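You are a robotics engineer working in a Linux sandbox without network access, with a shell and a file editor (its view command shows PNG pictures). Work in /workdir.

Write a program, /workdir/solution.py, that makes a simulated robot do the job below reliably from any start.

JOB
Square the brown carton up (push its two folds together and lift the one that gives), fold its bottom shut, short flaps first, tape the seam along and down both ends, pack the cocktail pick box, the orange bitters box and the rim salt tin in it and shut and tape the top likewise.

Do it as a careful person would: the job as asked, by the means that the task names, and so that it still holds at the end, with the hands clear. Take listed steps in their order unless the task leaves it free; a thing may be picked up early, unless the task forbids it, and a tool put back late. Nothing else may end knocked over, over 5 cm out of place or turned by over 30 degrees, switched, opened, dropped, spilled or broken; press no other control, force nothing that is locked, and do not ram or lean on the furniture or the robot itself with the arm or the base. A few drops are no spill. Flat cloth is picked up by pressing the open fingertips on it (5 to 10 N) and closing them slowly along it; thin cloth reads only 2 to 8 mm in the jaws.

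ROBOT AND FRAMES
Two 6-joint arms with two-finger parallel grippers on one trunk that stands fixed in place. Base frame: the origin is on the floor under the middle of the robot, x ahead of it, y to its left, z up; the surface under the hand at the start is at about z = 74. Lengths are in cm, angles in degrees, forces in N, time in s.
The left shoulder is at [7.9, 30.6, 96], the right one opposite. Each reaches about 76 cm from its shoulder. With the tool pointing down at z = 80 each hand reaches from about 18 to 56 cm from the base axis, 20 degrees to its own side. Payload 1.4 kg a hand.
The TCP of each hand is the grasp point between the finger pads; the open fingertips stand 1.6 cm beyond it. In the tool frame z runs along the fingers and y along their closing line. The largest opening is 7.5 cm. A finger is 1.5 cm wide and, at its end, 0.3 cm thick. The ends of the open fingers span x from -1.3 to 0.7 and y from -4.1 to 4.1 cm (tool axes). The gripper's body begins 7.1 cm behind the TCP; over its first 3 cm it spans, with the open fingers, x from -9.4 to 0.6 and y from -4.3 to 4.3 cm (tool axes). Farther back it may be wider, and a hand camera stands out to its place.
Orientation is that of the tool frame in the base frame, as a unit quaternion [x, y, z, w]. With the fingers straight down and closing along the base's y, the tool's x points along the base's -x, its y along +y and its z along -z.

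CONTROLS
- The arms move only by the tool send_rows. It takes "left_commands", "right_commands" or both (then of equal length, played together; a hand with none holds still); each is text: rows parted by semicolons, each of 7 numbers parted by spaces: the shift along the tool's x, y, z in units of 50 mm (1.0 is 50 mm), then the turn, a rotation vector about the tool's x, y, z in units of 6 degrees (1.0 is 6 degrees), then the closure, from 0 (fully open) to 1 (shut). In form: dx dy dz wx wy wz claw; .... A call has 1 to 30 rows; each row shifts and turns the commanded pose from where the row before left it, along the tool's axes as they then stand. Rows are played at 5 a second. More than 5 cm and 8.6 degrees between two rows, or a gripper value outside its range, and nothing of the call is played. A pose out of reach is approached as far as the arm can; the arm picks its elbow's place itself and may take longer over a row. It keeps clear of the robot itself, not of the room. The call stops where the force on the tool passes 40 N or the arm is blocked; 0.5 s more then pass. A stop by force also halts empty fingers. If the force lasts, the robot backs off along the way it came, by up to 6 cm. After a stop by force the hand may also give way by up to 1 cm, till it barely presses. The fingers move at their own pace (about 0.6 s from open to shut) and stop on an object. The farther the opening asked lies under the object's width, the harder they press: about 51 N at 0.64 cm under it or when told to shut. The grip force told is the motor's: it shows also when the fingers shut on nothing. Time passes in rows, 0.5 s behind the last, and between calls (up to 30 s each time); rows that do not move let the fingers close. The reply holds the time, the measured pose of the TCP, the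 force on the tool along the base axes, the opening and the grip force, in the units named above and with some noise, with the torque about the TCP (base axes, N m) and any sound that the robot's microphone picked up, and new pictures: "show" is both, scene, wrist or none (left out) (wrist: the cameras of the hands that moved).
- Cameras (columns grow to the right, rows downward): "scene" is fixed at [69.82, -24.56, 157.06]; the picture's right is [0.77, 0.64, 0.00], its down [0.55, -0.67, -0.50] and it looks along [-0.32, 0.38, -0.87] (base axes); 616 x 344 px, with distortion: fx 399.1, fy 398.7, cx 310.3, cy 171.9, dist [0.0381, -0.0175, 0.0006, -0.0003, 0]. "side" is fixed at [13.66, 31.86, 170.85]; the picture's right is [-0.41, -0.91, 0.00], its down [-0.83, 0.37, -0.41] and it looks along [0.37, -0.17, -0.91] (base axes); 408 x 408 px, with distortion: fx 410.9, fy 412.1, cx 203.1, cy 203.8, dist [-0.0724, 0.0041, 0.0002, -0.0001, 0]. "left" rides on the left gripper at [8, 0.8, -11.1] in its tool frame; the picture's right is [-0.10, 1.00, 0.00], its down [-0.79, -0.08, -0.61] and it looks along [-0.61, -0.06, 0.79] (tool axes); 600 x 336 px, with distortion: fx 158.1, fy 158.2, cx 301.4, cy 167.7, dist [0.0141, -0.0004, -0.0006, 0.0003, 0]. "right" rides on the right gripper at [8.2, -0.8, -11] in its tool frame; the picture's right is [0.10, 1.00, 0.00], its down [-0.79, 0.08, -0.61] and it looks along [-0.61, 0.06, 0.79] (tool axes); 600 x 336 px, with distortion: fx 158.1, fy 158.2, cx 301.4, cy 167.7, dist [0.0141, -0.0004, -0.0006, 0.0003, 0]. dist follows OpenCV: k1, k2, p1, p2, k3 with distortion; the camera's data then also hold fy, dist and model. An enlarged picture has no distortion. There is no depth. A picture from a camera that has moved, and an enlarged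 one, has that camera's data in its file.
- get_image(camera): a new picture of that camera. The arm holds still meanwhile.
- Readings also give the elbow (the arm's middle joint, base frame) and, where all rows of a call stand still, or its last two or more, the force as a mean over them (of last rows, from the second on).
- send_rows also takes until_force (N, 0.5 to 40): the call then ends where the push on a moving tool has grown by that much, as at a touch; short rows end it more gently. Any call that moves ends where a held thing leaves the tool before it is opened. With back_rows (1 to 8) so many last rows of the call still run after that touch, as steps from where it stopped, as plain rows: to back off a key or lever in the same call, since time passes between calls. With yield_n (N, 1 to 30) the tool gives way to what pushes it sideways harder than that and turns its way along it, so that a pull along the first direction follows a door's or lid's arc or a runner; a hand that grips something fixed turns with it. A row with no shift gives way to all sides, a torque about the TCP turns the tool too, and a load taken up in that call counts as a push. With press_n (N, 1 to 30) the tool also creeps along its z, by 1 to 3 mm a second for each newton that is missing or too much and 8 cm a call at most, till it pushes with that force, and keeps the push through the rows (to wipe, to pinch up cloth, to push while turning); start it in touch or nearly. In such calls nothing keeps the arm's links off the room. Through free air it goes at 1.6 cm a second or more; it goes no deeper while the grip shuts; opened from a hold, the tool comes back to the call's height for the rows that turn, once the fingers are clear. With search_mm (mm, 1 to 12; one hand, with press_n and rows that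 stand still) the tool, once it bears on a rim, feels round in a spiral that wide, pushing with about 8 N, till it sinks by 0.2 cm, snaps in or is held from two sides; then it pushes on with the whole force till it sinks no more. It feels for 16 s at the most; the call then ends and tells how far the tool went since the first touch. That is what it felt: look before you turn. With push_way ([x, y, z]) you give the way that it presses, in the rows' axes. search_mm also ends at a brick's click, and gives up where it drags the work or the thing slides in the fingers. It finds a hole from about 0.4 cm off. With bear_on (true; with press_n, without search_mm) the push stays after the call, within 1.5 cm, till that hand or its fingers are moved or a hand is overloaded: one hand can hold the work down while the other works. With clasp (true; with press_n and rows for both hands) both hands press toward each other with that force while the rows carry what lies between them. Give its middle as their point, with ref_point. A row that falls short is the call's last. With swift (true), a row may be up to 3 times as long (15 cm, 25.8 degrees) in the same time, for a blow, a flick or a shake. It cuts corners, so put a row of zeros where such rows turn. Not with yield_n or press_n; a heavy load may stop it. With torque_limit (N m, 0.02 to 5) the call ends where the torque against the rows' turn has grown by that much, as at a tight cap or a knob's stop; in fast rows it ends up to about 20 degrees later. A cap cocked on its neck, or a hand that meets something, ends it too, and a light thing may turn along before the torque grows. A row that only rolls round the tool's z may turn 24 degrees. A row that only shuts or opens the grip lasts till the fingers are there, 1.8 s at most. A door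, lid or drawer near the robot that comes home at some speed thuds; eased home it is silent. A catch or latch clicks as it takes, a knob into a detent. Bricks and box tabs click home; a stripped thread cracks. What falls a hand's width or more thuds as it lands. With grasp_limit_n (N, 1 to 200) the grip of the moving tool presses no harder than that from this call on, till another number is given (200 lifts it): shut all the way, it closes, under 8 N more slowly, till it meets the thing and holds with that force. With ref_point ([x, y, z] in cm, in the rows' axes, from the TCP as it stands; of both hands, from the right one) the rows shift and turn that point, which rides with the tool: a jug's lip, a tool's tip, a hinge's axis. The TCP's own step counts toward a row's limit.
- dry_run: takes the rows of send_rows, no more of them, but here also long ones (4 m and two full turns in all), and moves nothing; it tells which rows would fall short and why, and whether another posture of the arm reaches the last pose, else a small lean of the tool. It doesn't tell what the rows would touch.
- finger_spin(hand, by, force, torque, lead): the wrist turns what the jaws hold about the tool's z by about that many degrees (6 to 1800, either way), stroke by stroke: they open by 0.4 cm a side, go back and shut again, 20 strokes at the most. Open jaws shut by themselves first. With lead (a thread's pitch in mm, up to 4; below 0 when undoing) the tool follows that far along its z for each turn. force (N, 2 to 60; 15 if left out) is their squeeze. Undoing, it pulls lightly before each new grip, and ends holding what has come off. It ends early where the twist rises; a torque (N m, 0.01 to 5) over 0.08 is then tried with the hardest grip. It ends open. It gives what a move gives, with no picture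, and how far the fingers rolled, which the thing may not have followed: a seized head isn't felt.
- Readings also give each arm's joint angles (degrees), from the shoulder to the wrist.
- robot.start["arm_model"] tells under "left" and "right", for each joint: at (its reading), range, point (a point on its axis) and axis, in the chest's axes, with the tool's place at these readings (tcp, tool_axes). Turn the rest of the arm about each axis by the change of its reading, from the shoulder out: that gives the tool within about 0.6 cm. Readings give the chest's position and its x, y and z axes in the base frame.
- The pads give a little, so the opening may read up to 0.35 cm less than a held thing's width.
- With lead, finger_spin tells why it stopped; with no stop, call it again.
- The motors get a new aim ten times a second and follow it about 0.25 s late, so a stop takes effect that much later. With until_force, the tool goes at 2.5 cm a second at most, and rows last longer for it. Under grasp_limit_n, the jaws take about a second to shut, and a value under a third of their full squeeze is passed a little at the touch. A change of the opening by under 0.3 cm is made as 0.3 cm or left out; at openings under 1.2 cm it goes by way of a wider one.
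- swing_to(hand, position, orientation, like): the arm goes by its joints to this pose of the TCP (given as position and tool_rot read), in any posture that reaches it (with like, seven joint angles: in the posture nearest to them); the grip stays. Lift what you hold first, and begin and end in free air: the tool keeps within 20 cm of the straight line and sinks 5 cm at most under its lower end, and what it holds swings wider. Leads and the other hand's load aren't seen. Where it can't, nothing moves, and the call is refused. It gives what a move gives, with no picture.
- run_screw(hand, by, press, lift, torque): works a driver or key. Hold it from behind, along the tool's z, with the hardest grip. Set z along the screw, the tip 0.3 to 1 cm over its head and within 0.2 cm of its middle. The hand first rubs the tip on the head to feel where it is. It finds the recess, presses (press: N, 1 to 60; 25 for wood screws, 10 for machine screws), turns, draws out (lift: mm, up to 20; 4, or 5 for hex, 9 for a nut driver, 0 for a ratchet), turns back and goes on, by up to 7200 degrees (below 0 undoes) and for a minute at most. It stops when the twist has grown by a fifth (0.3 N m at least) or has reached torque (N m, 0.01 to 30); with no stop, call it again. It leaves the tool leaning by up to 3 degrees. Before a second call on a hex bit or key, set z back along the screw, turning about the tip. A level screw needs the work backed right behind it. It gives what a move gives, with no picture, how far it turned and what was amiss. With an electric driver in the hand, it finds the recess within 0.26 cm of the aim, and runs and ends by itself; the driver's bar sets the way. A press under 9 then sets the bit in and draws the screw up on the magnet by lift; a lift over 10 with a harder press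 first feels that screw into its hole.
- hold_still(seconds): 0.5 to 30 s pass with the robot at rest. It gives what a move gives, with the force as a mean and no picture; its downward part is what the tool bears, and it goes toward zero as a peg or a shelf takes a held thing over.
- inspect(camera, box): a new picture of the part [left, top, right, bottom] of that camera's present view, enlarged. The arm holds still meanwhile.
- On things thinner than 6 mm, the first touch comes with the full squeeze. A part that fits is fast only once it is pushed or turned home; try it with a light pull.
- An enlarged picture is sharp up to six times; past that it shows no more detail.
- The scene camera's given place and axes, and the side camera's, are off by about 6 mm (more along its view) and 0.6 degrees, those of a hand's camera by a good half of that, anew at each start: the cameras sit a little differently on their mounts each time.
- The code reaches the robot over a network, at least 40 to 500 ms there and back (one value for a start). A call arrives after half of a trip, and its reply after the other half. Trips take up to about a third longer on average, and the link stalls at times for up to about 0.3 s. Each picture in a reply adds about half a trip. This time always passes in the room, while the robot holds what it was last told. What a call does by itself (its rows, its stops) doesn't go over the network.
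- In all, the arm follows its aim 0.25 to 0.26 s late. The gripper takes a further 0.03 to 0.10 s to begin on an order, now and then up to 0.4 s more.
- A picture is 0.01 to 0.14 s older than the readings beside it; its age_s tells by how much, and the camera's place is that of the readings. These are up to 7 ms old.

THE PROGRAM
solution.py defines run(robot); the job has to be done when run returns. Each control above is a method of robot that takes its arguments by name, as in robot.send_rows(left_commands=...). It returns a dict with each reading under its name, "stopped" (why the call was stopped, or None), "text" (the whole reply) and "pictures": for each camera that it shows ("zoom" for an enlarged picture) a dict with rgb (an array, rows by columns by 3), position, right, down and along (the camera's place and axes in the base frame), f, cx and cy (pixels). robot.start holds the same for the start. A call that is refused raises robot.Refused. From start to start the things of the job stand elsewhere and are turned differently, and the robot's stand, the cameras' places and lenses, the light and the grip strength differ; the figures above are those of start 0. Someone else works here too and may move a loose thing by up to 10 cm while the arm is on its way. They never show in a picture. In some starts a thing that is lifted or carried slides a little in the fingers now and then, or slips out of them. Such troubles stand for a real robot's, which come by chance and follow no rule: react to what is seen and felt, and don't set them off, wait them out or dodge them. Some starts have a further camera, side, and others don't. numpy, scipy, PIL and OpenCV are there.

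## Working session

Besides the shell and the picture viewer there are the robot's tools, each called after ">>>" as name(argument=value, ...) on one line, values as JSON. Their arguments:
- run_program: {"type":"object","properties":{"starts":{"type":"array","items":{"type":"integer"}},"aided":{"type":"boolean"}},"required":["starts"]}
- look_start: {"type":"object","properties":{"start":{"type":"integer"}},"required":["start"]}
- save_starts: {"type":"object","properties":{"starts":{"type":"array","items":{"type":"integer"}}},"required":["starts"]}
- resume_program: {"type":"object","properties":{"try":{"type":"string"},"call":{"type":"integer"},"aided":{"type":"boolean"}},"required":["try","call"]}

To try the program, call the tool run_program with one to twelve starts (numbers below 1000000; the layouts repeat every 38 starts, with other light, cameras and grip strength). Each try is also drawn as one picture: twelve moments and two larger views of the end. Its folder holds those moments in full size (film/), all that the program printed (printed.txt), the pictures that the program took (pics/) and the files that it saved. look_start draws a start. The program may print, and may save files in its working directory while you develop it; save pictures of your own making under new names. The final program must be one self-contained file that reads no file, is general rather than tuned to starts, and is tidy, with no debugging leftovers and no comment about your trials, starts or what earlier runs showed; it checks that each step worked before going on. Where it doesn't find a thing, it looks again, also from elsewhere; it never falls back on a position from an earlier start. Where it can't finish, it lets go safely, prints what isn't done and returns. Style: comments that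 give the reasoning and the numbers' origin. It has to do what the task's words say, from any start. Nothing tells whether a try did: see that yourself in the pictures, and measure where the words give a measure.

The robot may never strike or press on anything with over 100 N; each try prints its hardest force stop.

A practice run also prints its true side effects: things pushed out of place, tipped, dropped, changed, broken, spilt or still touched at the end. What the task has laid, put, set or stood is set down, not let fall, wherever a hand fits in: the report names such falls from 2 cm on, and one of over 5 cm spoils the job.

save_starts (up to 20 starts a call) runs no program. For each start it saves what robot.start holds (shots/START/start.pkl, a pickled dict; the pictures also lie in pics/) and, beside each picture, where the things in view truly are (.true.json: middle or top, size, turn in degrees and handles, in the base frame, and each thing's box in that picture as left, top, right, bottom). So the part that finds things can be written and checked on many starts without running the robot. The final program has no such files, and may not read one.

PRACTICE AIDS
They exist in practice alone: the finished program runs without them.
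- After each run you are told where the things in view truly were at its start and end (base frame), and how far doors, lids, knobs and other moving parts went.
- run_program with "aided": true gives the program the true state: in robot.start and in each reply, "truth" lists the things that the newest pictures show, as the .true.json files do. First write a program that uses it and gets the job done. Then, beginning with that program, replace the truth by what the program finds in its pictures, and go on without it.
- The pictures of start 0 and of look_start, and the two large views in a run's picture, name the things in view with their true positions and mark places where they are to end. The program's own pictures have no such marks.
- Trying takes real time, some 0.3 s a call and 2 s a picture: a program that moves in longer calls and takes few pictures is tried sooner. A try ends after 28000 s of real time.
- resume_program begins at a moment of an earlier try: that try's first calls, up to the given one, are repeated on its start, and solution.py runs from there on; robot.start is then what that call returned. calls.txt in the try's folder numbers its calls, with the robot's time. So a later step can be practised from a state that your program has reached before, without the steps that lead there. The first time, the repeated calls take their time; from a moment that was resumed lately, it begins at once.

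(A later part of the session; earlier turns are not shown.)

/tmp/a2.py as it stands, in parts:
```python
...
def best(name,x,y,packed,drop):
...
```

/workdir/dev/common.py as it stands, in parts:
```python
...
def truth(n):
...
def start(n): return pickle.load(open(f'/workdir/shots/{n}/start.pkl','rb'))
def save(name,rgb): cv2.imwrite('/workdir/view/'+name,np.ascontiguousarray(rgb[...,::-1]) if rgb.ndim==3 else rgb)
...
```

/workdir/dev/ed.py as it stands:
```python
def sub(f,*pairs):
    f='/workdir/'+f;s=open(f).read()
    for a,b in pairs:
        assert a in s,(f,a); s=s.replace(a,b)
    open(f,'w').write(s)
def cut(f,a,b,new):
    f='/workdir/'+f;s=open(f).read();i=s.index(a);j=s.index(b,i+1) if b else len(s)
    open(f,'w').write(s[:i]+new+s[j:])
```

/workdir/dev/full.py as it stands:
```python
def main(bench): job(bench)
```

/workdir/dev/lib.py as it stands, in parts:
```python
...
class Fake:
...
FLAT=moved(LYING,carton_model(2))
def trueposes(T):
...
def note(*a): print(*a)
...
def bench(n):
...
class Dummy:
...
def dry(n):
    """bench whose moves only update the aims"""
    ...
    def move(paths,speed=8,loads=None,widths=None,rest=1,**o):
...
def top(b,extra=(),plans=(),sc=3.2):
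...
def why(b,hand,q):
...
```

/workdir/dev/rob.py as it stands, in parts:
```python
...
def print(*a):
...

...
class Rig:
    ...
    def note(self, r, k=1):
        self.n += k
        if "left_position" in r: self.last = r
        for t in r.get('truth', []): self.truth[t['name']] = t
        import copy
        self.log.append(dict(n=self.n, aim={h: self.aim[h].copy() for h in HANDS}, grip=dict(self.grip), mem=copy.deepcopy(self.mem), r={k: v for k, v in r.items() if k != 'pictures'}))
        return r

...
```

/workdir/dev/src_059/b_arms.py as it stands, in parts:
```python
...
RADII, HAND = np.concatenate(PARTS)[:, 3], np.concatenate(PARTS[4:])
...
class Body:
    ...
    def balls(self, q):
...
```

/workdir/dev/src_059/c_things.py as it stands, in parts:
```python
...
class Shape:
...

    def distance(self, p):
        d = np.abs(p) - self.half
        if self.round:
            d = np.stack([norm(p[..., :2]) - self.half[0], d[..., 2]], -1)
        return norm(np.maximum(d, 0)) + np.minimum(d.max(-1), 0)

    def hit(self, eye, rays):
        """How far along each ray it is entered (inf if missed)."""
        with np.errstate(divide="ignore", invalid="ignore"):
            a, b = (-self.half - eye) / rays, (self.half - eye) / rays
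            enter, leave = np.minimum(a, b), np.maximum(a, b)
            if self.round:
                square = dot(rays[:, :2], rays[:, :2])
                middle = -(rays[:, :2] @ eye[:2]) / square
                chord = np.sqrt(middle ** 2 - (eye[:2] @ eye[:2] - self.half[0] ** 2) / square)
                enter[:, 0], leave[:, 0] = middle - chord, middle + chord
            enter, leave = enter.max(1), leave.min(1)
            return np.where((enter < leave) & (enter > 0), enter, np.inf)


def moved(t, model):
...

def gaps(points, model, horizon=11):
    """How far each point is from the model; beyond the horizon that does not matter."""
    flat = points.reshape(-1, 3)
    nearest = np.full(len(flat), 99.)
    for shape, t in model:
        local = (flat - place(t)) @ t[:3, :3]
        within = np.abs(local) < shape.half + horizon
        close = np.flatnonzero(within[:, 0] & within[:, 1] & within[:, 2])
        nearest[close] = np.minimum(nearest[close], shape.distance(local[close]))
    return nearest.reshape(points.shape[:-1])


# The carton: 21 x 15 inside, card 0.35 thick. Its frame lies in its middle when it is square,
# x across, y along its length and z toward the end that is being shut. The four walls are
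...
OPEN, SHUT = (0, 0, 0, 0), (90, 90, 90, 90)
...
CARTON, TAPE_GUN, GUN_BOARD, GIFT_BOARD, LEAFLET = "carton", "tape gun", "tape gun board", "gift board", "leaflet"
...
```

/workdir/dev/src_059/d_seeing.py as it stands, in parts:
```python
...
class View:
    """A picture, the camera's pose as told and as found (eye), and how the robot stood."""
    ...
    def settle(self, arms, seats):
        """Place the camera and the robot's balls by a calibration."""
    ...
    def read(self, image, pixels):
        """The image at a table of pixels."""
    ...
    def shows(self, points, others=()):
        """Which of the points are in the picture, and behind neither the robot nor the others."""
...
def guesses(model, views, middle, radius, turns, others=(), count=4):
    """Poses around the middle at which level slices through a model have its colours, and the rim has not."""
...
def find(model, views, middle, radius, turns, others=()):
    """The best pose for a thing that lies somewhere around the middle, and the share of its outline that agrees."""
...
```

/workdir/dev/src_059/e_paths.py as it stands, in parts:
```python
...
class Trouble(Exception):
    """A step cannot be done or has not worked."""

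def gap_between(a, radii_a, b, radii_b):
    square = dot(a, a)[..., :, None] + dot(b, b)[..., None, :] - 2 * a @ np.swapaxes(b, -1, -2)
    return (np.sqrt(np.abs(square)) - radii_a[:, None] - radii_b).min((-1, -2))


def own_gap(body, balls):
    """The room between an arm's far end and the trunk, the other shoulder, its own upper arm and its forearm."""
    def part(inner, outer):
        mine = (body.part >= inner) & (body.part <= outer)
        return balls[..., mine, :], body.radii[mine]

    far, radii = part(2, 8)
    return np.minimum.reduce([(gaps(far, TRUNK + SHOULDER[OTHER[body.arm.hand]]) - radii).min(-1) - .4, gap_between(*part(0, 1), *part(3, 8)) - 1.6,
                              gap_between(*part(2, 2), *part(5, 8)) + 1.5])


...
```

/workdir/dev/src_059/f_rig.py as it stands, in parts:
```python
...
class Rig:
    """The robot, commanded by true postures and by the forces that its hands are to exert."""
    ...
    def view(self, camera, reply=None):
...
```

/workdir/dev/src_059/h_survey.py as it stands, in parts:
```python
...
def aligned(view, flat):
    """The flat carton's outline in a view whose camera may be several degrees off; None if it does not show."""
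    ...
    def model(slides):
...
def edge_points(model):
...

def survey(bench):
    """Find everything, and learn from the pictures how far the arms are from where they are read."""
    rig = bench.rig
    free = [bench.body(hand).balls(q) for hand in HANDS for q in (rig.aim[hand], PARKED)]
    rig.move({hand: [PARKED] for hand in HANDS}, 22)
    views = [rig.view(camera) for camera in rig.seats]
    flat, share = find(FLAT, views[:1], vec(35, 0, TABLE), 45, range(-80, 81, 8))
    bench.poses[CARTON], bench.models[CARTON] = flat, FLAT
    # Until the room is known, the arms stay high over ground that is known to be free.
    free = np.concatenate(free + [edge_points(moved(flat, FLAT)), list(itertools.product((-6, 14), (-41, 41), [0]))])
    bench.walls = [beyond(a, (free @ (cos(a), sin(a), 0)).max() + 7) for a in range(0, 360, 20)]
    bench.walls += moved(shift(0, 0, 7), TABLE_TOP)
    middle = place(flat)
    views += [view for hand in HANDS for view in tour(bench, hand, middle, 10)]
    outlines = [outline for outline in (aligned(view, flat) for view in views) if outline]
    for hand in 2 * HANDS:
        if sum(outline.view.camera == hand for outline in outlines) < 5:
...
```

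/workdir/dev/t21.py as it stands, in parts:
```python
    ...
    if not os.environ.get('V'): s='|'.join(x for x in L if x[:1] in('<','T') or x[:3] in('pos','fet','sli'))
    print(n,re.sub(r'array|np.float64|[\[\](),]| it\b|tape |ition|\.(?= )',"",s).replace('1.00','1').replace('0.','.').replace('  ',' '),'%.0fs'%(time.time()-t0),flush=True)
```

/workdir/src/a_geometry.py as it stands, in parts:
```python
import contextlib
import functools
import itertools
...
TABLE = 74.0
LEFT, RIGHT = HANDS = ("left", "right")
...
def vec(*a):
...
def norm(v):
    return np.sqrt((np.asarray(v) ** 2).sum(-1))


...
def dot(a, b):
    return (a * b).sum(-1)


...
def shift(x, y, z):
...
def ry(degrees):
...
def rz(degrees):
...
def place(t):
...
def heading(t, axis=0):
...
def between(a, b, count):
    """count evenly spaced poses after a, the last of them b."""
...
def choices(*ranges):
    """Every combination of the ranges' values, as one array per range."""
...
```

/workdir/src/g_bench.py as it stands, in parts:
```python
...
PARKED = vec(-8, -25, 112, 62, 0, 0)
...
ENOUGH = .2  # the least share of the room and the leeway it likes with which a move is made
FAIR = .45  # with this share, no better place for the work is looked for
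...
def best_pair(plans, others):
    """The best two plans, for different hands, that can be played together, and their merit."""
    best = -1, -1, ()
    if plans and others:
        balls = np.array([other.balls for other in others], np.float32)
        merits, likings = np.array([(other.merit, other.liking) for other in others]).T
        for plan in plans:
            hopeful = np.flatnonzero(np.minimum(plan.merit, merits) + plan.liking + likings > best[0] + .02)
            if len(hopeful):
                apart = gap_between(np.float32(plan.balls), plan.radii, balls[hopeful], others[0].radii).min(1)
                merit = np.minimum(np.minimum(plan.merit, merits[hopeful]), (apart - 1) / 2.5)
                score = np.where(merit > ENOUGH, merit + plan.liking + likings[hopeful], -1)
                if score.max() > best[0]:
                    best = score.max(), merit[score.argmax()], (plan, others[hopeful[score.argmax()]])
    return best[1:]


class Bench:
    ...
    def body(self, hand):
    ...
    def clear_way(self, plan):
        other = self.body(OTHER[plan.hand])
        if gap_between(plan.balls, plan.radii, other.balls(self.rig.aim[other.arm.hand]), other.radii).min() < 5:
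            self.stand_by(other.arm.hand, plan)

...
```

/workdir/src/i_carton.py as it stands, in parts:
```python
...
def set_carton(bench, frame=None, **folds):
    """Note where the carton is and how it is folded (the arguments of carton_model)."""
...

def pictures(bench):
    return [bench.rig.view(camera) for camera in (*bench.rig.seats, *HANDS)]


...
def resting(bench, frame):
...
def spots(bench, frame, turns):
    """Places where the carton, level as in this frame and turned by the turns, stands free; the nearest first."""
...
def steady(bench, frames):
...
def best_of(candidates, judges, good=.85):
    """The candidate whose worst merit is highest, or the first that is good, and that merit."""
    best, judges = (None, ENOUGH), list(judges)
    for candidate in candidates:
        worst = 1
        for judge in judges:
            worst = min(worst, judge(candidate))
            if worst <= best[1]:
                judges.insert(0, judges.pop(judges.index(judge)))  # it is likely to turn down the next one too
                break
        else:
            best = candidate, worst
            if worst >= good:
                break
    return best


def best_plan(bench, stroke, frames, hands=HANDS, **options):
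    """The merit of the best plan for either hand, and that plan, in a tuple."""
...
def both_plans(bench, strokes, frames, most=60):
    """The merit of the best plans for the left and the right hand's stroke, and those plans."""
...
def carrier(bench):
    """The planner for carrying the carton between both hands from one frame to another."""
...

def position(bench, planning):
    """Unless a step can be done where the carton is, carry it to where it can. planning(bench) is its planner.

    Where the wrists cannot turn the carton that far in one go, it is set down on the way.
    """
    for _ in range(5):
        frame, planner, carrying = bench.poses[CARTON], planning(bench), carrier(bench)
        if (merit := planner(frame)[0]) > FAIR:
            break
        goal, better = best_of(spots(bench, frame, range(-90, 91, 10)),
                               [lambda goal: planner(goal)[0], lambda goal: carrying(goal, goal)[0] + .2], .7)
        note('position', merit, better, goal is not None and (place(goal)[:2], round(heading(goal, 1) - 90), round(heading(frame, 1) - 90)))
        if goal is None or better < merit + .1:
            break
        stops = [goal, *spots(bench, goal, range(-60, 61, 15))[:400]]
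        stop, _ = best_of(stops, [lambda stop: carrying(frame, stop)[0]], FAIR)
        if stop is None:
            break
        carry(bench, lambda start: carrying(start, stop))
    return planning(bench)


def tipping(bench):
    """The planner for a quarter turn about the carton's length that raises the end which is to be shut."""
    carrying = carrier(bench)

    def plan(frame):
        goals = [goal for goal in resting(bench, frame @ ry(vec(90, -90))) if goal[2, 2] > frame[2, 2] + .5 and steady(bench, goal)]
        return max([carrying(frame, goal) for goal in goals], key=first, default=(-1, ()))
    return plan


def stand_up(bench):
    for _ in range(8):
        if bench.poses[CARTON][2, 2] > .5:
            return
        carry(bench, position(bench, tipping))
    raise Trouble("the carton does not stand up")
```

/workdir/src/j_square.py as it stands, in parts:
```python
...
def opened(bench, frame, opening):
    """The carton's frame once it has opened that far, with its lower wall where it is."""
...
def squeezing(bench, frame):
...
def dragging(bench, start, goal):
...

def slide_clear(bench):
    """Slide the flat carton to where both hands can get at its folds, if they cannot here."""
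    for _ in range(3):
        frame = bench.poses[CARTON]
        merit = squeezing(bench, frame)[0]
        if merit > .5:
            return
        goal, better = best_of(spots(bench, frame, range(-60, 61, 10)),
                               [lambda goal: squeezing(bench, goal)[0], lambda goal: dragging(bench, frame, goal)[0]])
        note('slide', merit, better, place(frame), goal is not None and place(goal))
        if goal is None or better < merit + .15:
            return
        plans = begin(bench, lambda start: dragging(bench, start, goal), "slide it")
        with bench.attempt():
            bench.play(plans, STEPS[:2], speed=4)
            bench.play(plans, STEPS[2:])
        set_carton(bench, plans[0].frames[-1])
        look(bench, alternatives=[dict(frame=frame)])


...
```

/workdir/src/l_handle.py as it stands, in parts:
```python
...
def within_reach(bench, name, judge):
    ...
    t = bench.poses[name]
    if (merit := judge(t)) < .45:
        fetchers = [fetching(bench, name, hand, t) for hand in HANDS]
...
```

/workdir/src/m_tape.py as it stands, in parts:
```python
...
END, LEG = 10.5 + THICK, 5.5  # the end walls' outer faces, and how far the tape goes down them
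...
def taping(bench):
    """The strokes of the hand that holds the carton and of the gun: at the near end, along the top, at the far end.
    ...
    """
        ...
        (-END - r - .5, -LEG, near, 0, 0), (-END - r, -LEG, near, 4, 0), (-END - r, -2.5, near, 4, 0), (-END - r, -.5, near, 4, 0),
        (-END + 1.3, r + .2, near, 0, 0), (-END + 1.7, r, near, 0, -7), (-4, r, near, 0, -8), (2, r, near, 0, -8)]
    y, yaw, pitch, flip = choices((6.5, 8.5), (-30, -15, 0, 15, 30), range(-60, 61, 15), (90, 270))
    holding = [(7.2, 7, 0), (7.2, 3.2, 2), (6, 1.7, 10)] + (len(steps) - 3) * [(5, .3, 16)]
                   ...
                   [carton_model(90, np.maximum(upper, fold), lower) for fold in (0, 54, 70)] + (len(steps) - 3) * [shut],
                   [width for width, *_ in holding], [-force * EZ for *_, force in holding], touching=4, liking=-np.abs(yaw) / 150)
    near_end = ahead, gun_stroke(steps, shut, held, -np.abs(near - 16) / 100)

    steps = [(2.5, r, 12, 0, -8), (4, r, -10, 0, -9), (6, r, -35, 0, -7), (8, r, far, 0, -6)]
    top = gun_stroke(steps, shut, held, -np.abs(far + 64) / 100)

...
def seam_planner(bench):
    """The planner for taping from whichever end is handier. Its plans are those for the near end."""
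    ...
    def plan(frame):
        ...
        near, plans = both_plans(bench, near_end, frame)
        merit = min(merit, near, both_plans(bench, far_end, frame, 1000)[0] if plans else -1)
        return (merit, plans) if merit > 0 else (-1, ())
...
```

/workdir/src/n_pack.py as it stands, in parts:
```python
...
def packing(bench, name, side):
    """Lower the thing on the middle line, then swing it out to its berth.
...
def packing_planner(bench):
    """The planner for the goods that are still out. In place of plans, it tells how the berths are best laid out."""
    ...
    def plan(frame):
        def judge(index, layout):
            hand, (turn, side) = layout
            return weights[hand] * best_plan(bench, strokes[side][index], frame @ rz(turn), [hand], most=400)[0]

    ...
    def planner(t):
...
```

```bash
cd /workdir/dev; cat > a.py <<'E'
from ed import *
sub('src/i_carton.py',
('''    """The candidate whose worst merit is highest, or the first that is good, and that merit."""
''','''    """The candidate whose worst merit is highest, and that merit. The longer the search, the less counts as good."""
'''),
("""    for candidate in candidates:
        worst = 1
""","""    for tried, candidate in enumerate(candidates):
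        worst = 1
"""),
("""            best = candidate, worst
            if worst >= good:
                break
""","""            best = candidate, worst
        if best[1] >= max(good - tried / 4000, ENOUGH + .1):
            break
"""))
sub('src/m_tape.py',
("""        (-END + 1.3, r + .2, near, 0, 0), (-END + 1.7, r, near, 0, -7), (-4, r, near, 0, -8), (2, r, near, 0, -8)]
    y, yaw, pitch, flip = choices((6.5, 8.5),""","""        (-END - r, r, near, 4, 0), (-END + 1.3, r + .2, near, 0, 0), (-END + 1.7, r, near, 0, -7), (-5.5, r, near, 0, -8)]
    y, yaw, pitch, flip = choices((0, 2, 4),"""),
("touching=4, liking=-np.abs(yaw) / 150)","touching=4, liking=-np.abs(yaw) / 150 - y / 15)"),
("steps = [(2.5, r, 12, 0, -8), (4, r, -10, 0, -9), (6, r, -35, 0, -7), (8, r, far, 0, -6)]",
 "steps = [(-5, r, 12, 0, -8), (-1, r, -10, 0, -9), (3.5, r, -35, 0, -8), (8, r, far, 0, -6)]"))
sub('src/h_survey.py',
("""    free = [bench.body(hand).balls(q) for hand in HANDS for q in (rig.aim[hand], PARKED)]
    rig.move({hand: [PARKED] for hand in HANDS}, 22)
    views = [rig.view(camera) for camera in rig.seats]
    flat, share = find(FLAT, views[:1], vec(35, 0, TABLE), 45, range(-80, 81, 8))
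    bench.poses[CARTON], bench.models[CARTON] = flat, FLAT
""","""    free = [bench.body(hand).balls(q) for hand in HANDS for q in (rig.aim[hand], PARKED)]
    flat, views = find_flat(bench)
    bench.poses, bench.models[CARTON] = {CARTON: flat}, FLAT
"""),
("def survey(bench):",'''def find_flat(bench):
    """Roughly where the flat carton lies, and the fixed cameras' views. An arm may hide it, so they take turns."""
    rig, views = bench.rig, []
    for turns in ((0, 0), (-45, -10), (0, 50), (0, 0)):
        rig.move({hand: [PARKED + (turn, 0, 0, 0, 0, 0)] for hand, turn in zip(HANDS, turns)}, 22)
        views += pictures(bench)
    for flat in guesses(FLAT, views, vec(35, 0, TABLE), 45, range(-80, 81, 8)):
        confirmed = [aligned(view, flat) for view in views]
        note('flat', place(flat), heading(flat), [view.camera[:2] for view, c in zip(views, confirmed) if c])
        views = [view.settle(rig.arms, rig.seats) for view in views]
        if sum(map(bool, confirmed)) > 1:
            return flat, [view for view in views if view.camera in rig.seats]
    raise Trouble("the flat carton is not found")


def survey(bench):'''))
E
python3 a.py; cat > a.py <<'E'
from lib import *
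b=dry(0)
for tl,tr in ((0,0),(-45,-10),(0,50),(-30,30)):
    b.rig.aim={LEFT:PARKED+(tl,0,0,0,0,0),RIGHT:PARKED+(tr,0,0,0,0,0)};B=b.body(LEFT).balls(b.rig.aim[LEFT]);C=b.body(RIGHT).balls(b.rig.aim[RIGHT])
    print(why(b,LEFT,b.rig.aim[LEFT])[1],why(b,RIGHT,b.rig.aim[RIGHT])[1],(B+RADII[:,None]).max(0),(B-RADII[:,None]).min(0))
# visibility of the flat from the scene camera for those stances
out=[]
for n in range(38):
    try: S=start(n);P=trueposes(truth(n))[CARTON]@shift(0,-7.5,0)
    except Exception as e: print(n,e);continue
    r=Rig(Fake(n));pts=edge_points(moved(P,FLAT));f=[]
    for tl,tr in ((0,0),(-45,-10),(0,50)):
        v=View('scene',S['pictures']['scene'],{LEFT:(PARKED+(tl,0,0,0,0,0),7.5),RIGHT:(PARKED+(tr,0,0,0,0,0),7.5)}).settle(r.arms,r.seats);f.append(int(9.9*v.shows(pts).mean()))
    out.append('%d:%d%d%d'%(n,*f)+'s'*('side' in S['pictures']))
print(*out)
E
python3 a.py
```

```text
{} {} [ 35.99  36.22 131.71] [-8.23 19.95 84.88]
{} {} [ 28.19  42.26 131.6 ] [-4.68  3.11 84.88]
{} {} [ 35.99  36.22 131.71] [-8.23 19.95 84.88]
{} {} [ 32.59  40.59 131.66] [-6.38  7.4  84.88]
16 'carton'
0:999s 1:999s 2:128s 3:777s 4:779s 5:999s 6:999s 7:999s 8:999s 9:666s 10:999s 11:889s 12:999s 13:647s 14:999s 15:799s 17:999s 18:888s 19:999s 20:999s 21:999s 22:999s 23:999s 24:999s 25:889s 26:999s 27:589s 28:777s 29:999s 30:889s 31:999s 32:999s 33:999s 34:999s 35:443s 36:569s 37:564s
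```

```bash
cd /workdir/dev; cat > a.py <<'E'
from ed import *
cut('src/h_survey.py','def find_flat','def survey','''def find_flat(bench):
    """Roughly where two views agree that the flat carton lies, and the fixed cameras' views."""
    rig, views = bench.rig, []
    for turns in ((0, 0), (0, 50), (-45, -10)):  # an arm may hide it
        rig.move({hand: [PARKED + (turn, 0, 0, 0, 0, 0)] for hand, turn in zip(HANDS, turns)}, 22)
        views += pictures(bench)
        rig.move({hand: [PARKED] for hand in HANDS}, 22)
        for flat in guesses(FLAT, views, vec(35, 0, TABLE), 45, range(-80, 81, 8), count=2):
            confirmed = sum(bool(aligned(view, flat)) for view in views)
            note('flat', place(flat), heading(flat), confirmed)
            views = [view.settle(rig.arms, rig.seats) for view in views]
            if confirmed > 1:
                return flat, [view for view in views if view.camera in rig.seats]
    raise Trouble("the flat carton is not found")


''')
E
python3 a.py; ./B full.py; (timeout 3000 python3 t21.py 0 > /tmp/d0.txt 2>&1 & timeout 3000 python3 t21.py 1 > /tmp/d1.txt 2>&1 & ) ; sleep 570; cat /tmp/d?.txt
```

```text
0 <1 0s>|pos -1 .85 41. 12. 15 -15|TROUBLE'THE HANDS CANNOT GET AT THE CARTON TO CARRY IT' 8s
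13 <1 0s>|<2 1s>|<3 21s>|fetch gun -1 1 . . . 29.999999999999996|pos -1 .65 41. -3. 40 0|<4 96s>|pos -1 .76 41. -3. 20 40|pos -1 .66 41. -6. 20 20|<5 113s>|pos .35 .64 35. -3. -20 20|pos -1 .65 32. 3. -15 -5|<6 333s>|fetch orange bitters box .41 .48 10 -2 -.9 -3.0|<7 378s>|<8 380s>|<9 392s>|pos -1 .65 41. -3. 35 -15|pos .37 .72 41. -6. 35 5|<10 478s>|<11 479s> 479s
7 <1 0s>|pos -1 .69 41. 3. 10 40|<2 7s>|<3 26s>|fetch gun -1 .88 . . . 45.0|pos -1 .69 44. . 50 10|<4 86s>|pos -1 .92 44. . 10 50|pos -1 .66 41. 3. -20 10|<5 104s>|pos .24 .63 35. 3. -15 -5|<6 210s>|fetch orange bitters box .44 .44 . . . .0|<7 278s>|<8 280s>|<9 292s>|pos -1 .60 44. . 45 -15|pos -1 .94 44. . 55 -15|<10 378s>|<11 378s> 378s
```

```bash
cd /workdir/dev; pkill -f t21.py; cat /tmp/d?.txt | grep -v "^0 \|^13 \|^7 "; cat > a.py <<'E'
from lib import *
import cProfile,pstats
b=dry(13);set_carton(b,shift(41,-6,79.2)@rz(20),opening=90,lower=SHUT)
pr=cProfile.Profile();pr.enable()
p=packing_planner(b);S=spots(b,b.poses[CARTON],range(-90,91,10));print(len(S))
print(best_of(S[:40],[lambda g:p(g)[0]],.7)[1]);print([len(packing(b,n,1).tools) for n in GOODS])
set_carton(b,upper=(52,90,52,90));p=seam_planner(b);print(best_of(S[:200],[lambda g:p(g)[0]],.99)[1])
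pr.disable();pstats.Stats(pr).sort_stats('cumtime').print_stats(22)
E
python3 a.py | cut -c1-130 | sed 's,/workdir/src/,,' | grep -v '^$'
```

```text
1213
0.4452007197720464
[432, 1338, 78]
0.9968959196377059
         5576350 function calls (5576310 primitive calls) in 81.128 seconds
   Ordered by: cumulative time
   List reduced from 194 to 22 due to restriction <22>
   ncalls  tottime  percall  cumtime  percall filename:lineno(function)
     42/2    0.010    0.000   68.429   34.215 i_carton.py:82(best_of)
      911    1.756    0.002   50.108    0.055 g_bench.py:104(plans)
       62    0.001    0.000   45.803    0.739 /workdir/dev/a.py:7(<lambda>)
       62    0.002    0.000   45.803    0.739 m_tape.py:72(<lambda>)
      124    0.004    0.000   45.793    0.369 m_tape.py:64(plan)
      102    0.061    0.001   44.660    0.438 i_carton.py:106(both_plans)
     3413   32.028    0.009   39.639    0.012 c_things.py:58(gaps)
      707    0.037    0.000   23.694    0.034 i_carton.py:99(best_plan)
       40    0.000    0.000   22.624    0.566 /workdir/dev/a.py:6(<lambda>)
       40    0.001    0.000   22.624    0.566 n_pack.py:44(plan)
      479    0.014    0.000   22.612    0.047 n_pack.py:45(judge)
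    48717   17.945    0.000   22.383    0.000 e_paths.py:9(gap_between)
      102    1.935    0.019   18.144    0.178 g_bench.py:72(best_pair)
      651    0.120    0.000   13.795    0.021 e_paths.py:14(own_gap)
       14    0.127    0.009    9.234    0.660 g_bench.py:37(__init__)
   351047    8.653    0.000    8.653    0.000 {method 'reduce' of 'numpy.ufunc' objects}
        9    0.235    0.026    6.573    0.730 n_pack.py:17(packing)
    40494    1.573    0.000    6.074    0.000 c_things.py:34(distance)
   157462    0.145    0.000    4.361    0.000 {method 'sum' of 'numpy.ndarray' objects}
        1    0.000    0.000    4.343    4.343 n_pack.py:36(packing_planner)
   111750    0.751    0.000    3.874    0.000 a_geometry.py:34(dot)
```

```bash
cd /workdir/dev; cat > b.py <<'E'
from ed import *
cut('src/c_things.py','    def distance(self, p):','    def hit(','''    def distance(self, p):
        """How far outside it the points are, which are given as three rows."""
        d = np.abs(p) - np.float32(self.half[:, None])
        if self.round:
            d = np.stack([np.sqrt(p[0] ** 2 + p[1] ** 2) - float(self.half[0]), d[2]])
        return np.sqrt((np.maximum(d, 0) ** 2).sum(0)) + np.minimum(d.max(0), 0)

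''')
cut('src/c_things.py','def gaps(','# The carton: 21','''def gaps(points, model):
    """How far each point is from the model. Beyond 11 cm that does not matter."""
    rows = np.ascontiguousarray(points.reshape(-1, 3).T, np.float32)
    nearest = np.full(rows.shape[1], 99, np.float32)
    for begun in range(0, len(nearest), 8000):
        some, part = rows[:, begun:begun + 8000], nearest[begun:begun + 8000]
        middle, half = (some.max(1) + some.min(1)) / 2, np.ptp(some, 1) / 2
        for shape, t in model:
            t = np.float32(t)
            if (np.abs((middle - place(t)) @ t[:3, :3]) - half @ np.abs(t[:3, :3]) - shape.half).max() < 11:
                np.minimum(part, shape.distance(t[:3, :3].T @ (some - t[:3, 3:])), out=part)
    return nearest.reshape(points.shape[:-1])


''')
cut('src/e_paths.py','def gap_between(','def own_gap','''def gap_between(a, radii_a, b, radii_b):
    """The least gap between two sets of balls. One product gives all the squares, as aa + bb - 2 ab."""
    def padded(p):
        return np.concatenate([p, dot(p, p)[..., None], np.ones_like(p[..., :1])], -1, dtype=np.float32)

    apart = padded(a) @ np.swapaxes(padded(b)[..., [0, 1, 2, 4, 3]] * np.float32([-2, -2, -2, 1, 1]), -1, -2).copy()
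    np.sqrt(np.abs(apart, out=apart), out=apart)
    apart -= np.float32(radii_a[:, None] + radii_b)
    return apart.min((-1, -2))


''')
sub('src/a_geometry.py',("    return np.sqrt((np.asarray(v) ** 2).sum(-1))","    return np.sqrt(dot(v, v))"),("    return (a * b).sum(-1)",'    return np.einsum("...i,...i", a, b)'))
E
python3 b.py; python3 a.py | cut -c1-110 | sed 's,/workdir/src/,,' | grep -v '^$' | grep -v "lambda\|Ordered\|List"
```

```text
1213
0.44519904136657706
[432, 1338, 78]
0.9968961079915365
         7096307 function calls (7096267 primitive calls) in 36.392 seconds
   ncalls  tottime  percall  cumtime  percall filename:lineno(function)
     42/2    0.006    0.000   33.880   16.940 i_carton.py:82(best_of)
      911    1.711    0.002   24.999    0.027 g_bench.py:104(plans)
      124    0.006    0.000   21.834    0.176 m_tape.py:64(plan)
      102    0.055    0.001   20.864    0.205 i_carton.py:106(both_plans)
      707    0.038    0.000   12.945    0.018 i_carton.py:99(best_plan)
       40    0.001    0.000   12.033    0.301 n_pack.py:44(plan)
      479    0.014    0.000   12.025    0.025 n_pack.py:45(judge)
    48722    4.797    0.000    9.568    0.000 e_paths.py:9(gap_between)
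     3423    2.942    0.001    8.796    0.003 c_things.py:59(gaps)
      102    1.418    0.014    8.713    0.085 g_bench.py:72(best_pair)
      653    0.117    0.000    7.848    0.012 e_paths.py:20(own_gap)
    97444    1.657    0.000    3.710    0.000 e_paths.py:11(padded)
    65826    2.467    0.000    3.512    0.000 c_things.py:34(distance)
     3265    2.832    0.001    2.832    0.001 e_paths.py:22(part)
   482433    2.711    0.000    2.711    0.000 {method 'reduce' of 'numpy.ufunc' objects}
      653    0.390    0.001    2.607    0.004 b_arms.py:68(torques)
     2733    0.568    0.000    2.507    0.001 b_arms.py:45(joints)
     1306    1.490    0.001    2.205    0.002 b_arms.py:34(links)
      653    0.223    0.000    2.100    0.003 b_arms.py:121(balls)
```

```bash
cd /workdir/dev; cat > b.py <<'E'
from ed import *
sub('src/g_bench.py',("""    best = -1, -1, ()
    if plans and others:
""","""    if len(plans) > len(others):
        merit, pair = best_pair(others, plans)
        return merit, pair[::-1]
    best = -1, -1, ()
    if plans:
"""),("gap_between(np.float32(plan.balls),","gap_between(plan.balls,"))
sub('src/m_tape.py',("frame, 1000)[0]","frame, 300)[0]"))
sub('src/n_pack.py',(", [hand], most=400)",", [hand])"))
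sub('src/l_handle.py',("(merit := judge(t)) < .45","(merit := judge(t)) < .3"))
cut('src/i_carton.py','def tipping(','def stand_up(','''def tipping(bench):
    """The planner for a quarter turn about the carton's length that raises the end which is to be shut."""
    carrying = carrier(bench)

    def plan(frame):
        results = [(-1, ())]
        for goal in resting(bench, frame @ ry(vec(90, -90))):
            if goal[2, 2] > frame[2, 2] + .5 and steady(bench, goal):
                merit, plans = carrying(frame, goal)
                if plans and goal[2, 2] < .5:  # it is best if the next quarter turn can follow at once
                    merit = min(merit, max(plan(goal)[0], ENOUGH + .05))
                results.append((merit, plans))
        return max(results, key=first)
    return plan


''')
cut('src/j_square.py','def slide_clear(','        note(','''def slide_clear(bench):
    """Slide the flat carton to where both hands can get at its folds and then stand it up, if they cannot here."""
    squared = copy.copy(bench)
    squared.folds, squared.models = dict(bench.folds), dict(bench.models)
    set_carton(squared, opening=90)
    standing = tipping(squared)

    def judge(frame):
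        return min(squeezing(bench, frame)[0], max(standing(opened(bench, frame, 90))[0], ENOUGH + .08))

    for _ in range(3):
        frame = bench.poses[CARTON]
        if (merit := judge(frame)) > FAIR:
            return
        goal, better = best_of(spots(bench, frame, range(-60, 61, 10)), [judge, lambda goal: dragging(bench, frame, goal)[0]])
''')
sub('src/a_geometry.py',("import functools","import copy\nimport functools"))
sub('dev/t21.py',("""    print(n,re.sub(""","""    s=re.sub(r'(\\d\\.\\d\\d)\\d+',r'\\1',s)
    print(n,re.sub("""))
E
python3 b.py; ./B full.py; (timeout 3000 python3 t21.py 0 > /tmp/d0.txt 2>&1 & timeout 3000 python3 t21.py 1 > /tmp/d1.txt 2>&1 & ) ; sleep 200; cat /tmp/d?.txt
```

```text
0 slide .28 .89 39.34 5.04 81.85 38  6  81.85|slide 1|<1 1s>|<2 2s>|<3 8s>|fetch gun -1 1 . . . -45.0|pos -1 .65 44. 12. 75 15|pos -1 .99 44. 9. 75 45|<4 24s>|pos -1 .66 44. 6. 15 75|pos -1 .73 44. 3. 15 45|<5 32s>|pos -1 .65 44. 12. 5 15|<6 52s>|<7 54s>|<8 55s>|<9 58s>|pos -1 .94 44. 6. 65 5|pos -1 .94 44. 3. 60 50|<10 75s>|<11 75s> 75s
13 <1 0s>|<2 0s>|<3 6s>|fetch gun -1 1 . . . 29.99|pos -1 .65 41. -9. 40 0|<4 27s>|pos -1 .63 5. -6. 0 40|<5 41s>|pos -1 .63 41. 3. -10 0|<6 70s>|<7 71s>|<8 72s>|<9 75s>|pos -1 .94 44. 3. 60 -10|pos -1 .94 44. . 55 45|<10 90s>|<11 90s> 90s
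7 slide .28 .71 46.08 1.65 81.85 35  -6  81.85|slide 1|<1 6s>|<2 6s>|<3 12s>|fetch gun -1 .88 . . . 45.0|pos -1 .74 41. . 70 0|pos -1 .74 41. . 70 40|<4 33s>|pos -1 .66 38. -3. -10 70|pos -1 .66 38. -3. -10 50|pos -1 .66 38. -3. -10 50|pos -1 .66 38. -3. -10 50|pos -1 .66 38. -3. -10 50|TROUBLE'THE HANDS CANNOT GET AT THE CARTON TO CARRY IT' 62s
17 slide -1.86 .86 3.33 -4.55 81.85 32  -9  81.85|slide 1|<1 2s>|<2 3s>|<3 8s>|fetch gun -1 1 . . . 3.0|pos -1 .20 False|TROUBLE'THE HANDS CANNOT GET AT THE CARTON TO TAPE IT' 20s
22 slide .28 .86 47.27 1.91 81.85 47  3  81.85|slide 1|<1 1s>|<2 1s>|pos -1 .69 44. 9. -9 11|<3 8s>|fetch gun -1 .79 . . . 45.0|pos -1 .68 47. 3. 61 -9|pos -1 1 47. 3. 66 16|pos .22 .97 47. 3. 71 51|<4 31s>|pos -1 .66 47. 3. -9 71|pos -1 .66 47. 6. 6 36|<5 41s>|pos -1 .64 44. 6. -4 6|fetch cocktail pick box -1 .79 -14  8  -.9 .0|<6 60s>|fetch orange bitters box -1 .48 2. -4. . -3.0|<7 72s>|fetch rim salt tin -1 .65 -12. -4.  . .0|<8 74s>|pos -1 .73 44. 6. 6 -4|<9 80s>|pos -1 1 47. 6. 66 6|pos -1 .99 47. 6. 71 51|<10 94s>|<11 94s> 94s
```

```bash
cd /workdir/dev; cat > b.py <<'E'
from ed import *
sub('src/i_carton.py',("""        stops = [goal, *spots(bench, goal, range(-60, 61, 15))[:400]]
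        stop, _ = best_of(stops, [lambda stop: carrying(frame, stop)[0]], FAIR)
        if stop is None:
            break
""","""        if (stop := next_stop(bench, carrying, goal)) is None:
            break
"""),("def position(",'''def next_stop(bench, carrying, goal):
    """Where the wrists cannot turn the carton as far as the goal in one go, it is set down on the way."""
    frame = bench.poses[CARTON]
    legs = [lambda stop: carrying(frame, stop)[0], lambda stop: carrying(stop, goal)[0]]
    if legs[0](goal) > .3:
        return goal
    stops = spots(bench, between(frame, goal, 2)[0], range(-40, 41, 5))[:1500]
    stop, _ = best_of(stops, legs, .6)
    return best_of(stops, legs[:1], FAIR)[0] if stop is None else stop


def position('''),
('''planning(bench) is its planner.

    Where the wrists cannot turn the carton that far in one go, it is set down on the way.
    """''','''planning(bench) is its planner."""'''))
E
python3 b.py; sleep 100; cat /tmp/d?.txt | grep -v "^0 \|^13 \|^7 \|^17\|^22"; cat > a.py <<'E'
from lib import *
ims=[]
for n in (17,12,16,3,28,9,35):
    b=dry(n);im=top(b,sc=2.4)[40:280,20:350].copy();cv2.putText(im,str(n),(5,20),0,.7,(0,0,0),2);ims.append(im)
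ims.append(0*im);save(np.vstack([np.hstack(ims[:4]),np.hstack(ims[4:])]))
E
python3 a.py
```

```text
16 slide -1 .28 34.65 23.1 81.85 35  24  81.85|slide 1|slide .28 .28 35  24  81.85 35  24  81.85|<1 10s>|pos -1 .77 38. 21. 20 20|<2 12s>|pos -1 .69 35. 18. 0 20|<3 19s>|fetch gun -1 .62 -8. -6. . 45.0|pos -1 .20 False|TROUBLE'THE HANDS CANNOT GET AT THE CARTON TO TAPE IT' 27s
9 slide -1.95 .20 2.96 -21.38 81.85 False|TROUBLE'THE HANDS CANNOT GET AT THE CARTON TO SQUARE' 4s
35 slide -1.95 .20 21.8 -24.06 81.85 False|TROUBLE'THE HANDS CANNOT GET AT THE CARTON TO SQUARE' 3sTraceback (most recent call last):
  File "/workdir/dev/a.py", line 5, in <module>
    ims.append(0*im);save(np.vstack([np.hstack(ims[:4]),np.hstack(ims[4:])]))
                     ~~~~^^^^^^^^^^^^^^^^^^^^^^^^^^^^^^^^^^^^^^^^^^^^^^^^^^^^
TypeError: save() missing 1 required positional argument: 'rgb'
```

View /workdir/view/p.png

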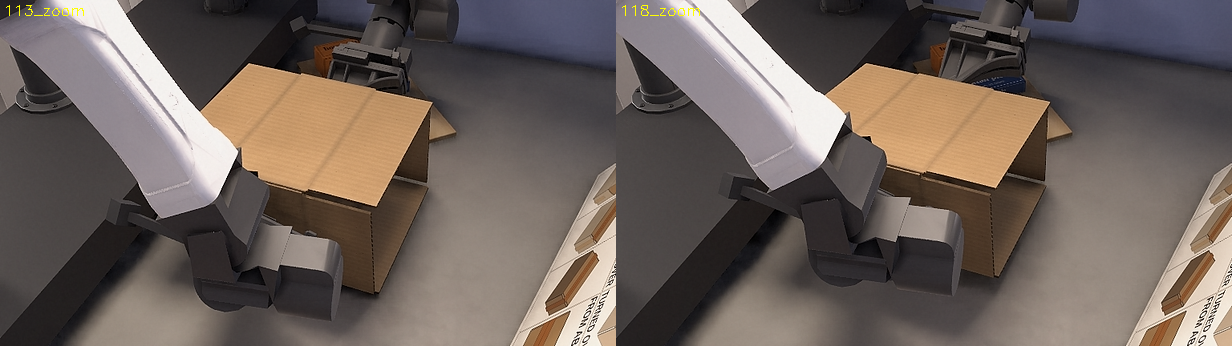

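```bash
cd /workdir/dev; grep -A3 "def save" common.py; sed -i "s|save(np.vstack|cv2.imwrite('/workdir/view/p.png',np.vstack|" a.py; python3 a.py; cat /tmp/d?.txt | grep "^21\|^12\|^3 \|^28"
```

```text
def save(name,rgb): cv2.imwrite('/workdir/view/'+name,np.ascontiguousarray(rgb[...,::-1]) if rgb.ndim==3 else rgb)
def grid(ims,cols):
    if not len(ims): raise SystemExit("no pics")
    h=max(i.shape[0] for i in ims);w=max(i.shape[1] for i in ims)
```

View /workdir/view/p.png

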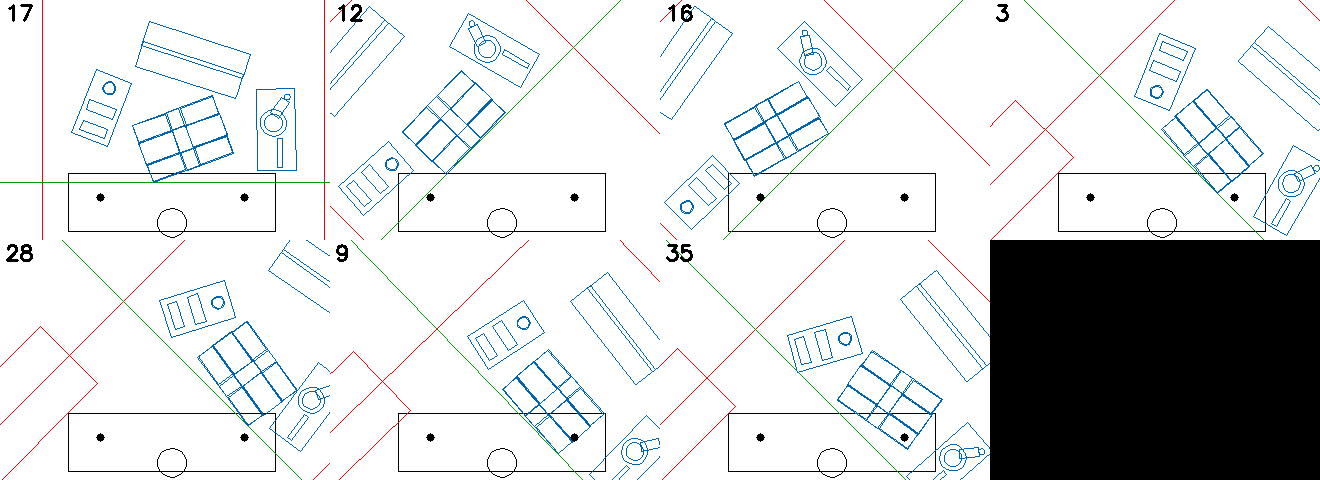

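```bash
cd /workdir/dev; pkill -f t21.py
./B full.py; cat > t23.py <<'E'
from lib import *
for n in map(int,sys.argv[1:]):
  for lower in (OPEN,SHUT):
    b=dry(n);set_carton(b,opening=90,upper=(52,90,52,90),lower=lower);set_carton(b,resting(b,shift(40,0,0)));del b.poses[TAPE_GUN]
    ne,tp,fe=taping(b);R=[]
    for f in spots(b,b.poses[CARTON],range(-180,180,10)):
        m=[]
        for s in (fe[1],ne[1],tp):
            m.append(best_plan(b,s,f,[RIGHT])[0])
            if m[-1]<0: break
        else:
            m+=[best_plan(b,ne[0],f,[LEFT])[0],both_plans(b,ne,f)[0]];m.append(both_plans(b,fe,f,300)[0] if m[-1]>0 else -1);R.append((*place(f)[:2],heading(f),*m))
    R=np.array(R).reshape(-1,9);print(n,lower[0],len(R),(R[:,3:]>0).sum(0),(R[:,3:].min(1)>.3).sum());print(R[np.argsort(-R[:,3:].min(1)-.1*R[:,3:].mean(1))[:2]],flush=True)
E
(python3 t23.py 17 12 16 3 28 > /tmp/d0.txt 2>&1 &) ; (timeout 600 python3 -c "
import faulthandler,sys;faulthandler.dump_traceback_later(400);sys.argv=['x','0','21'];exec(open('t21.py').read())" > /tmp/d1.txt 2>&1 &)
```

```text
(no output)
```

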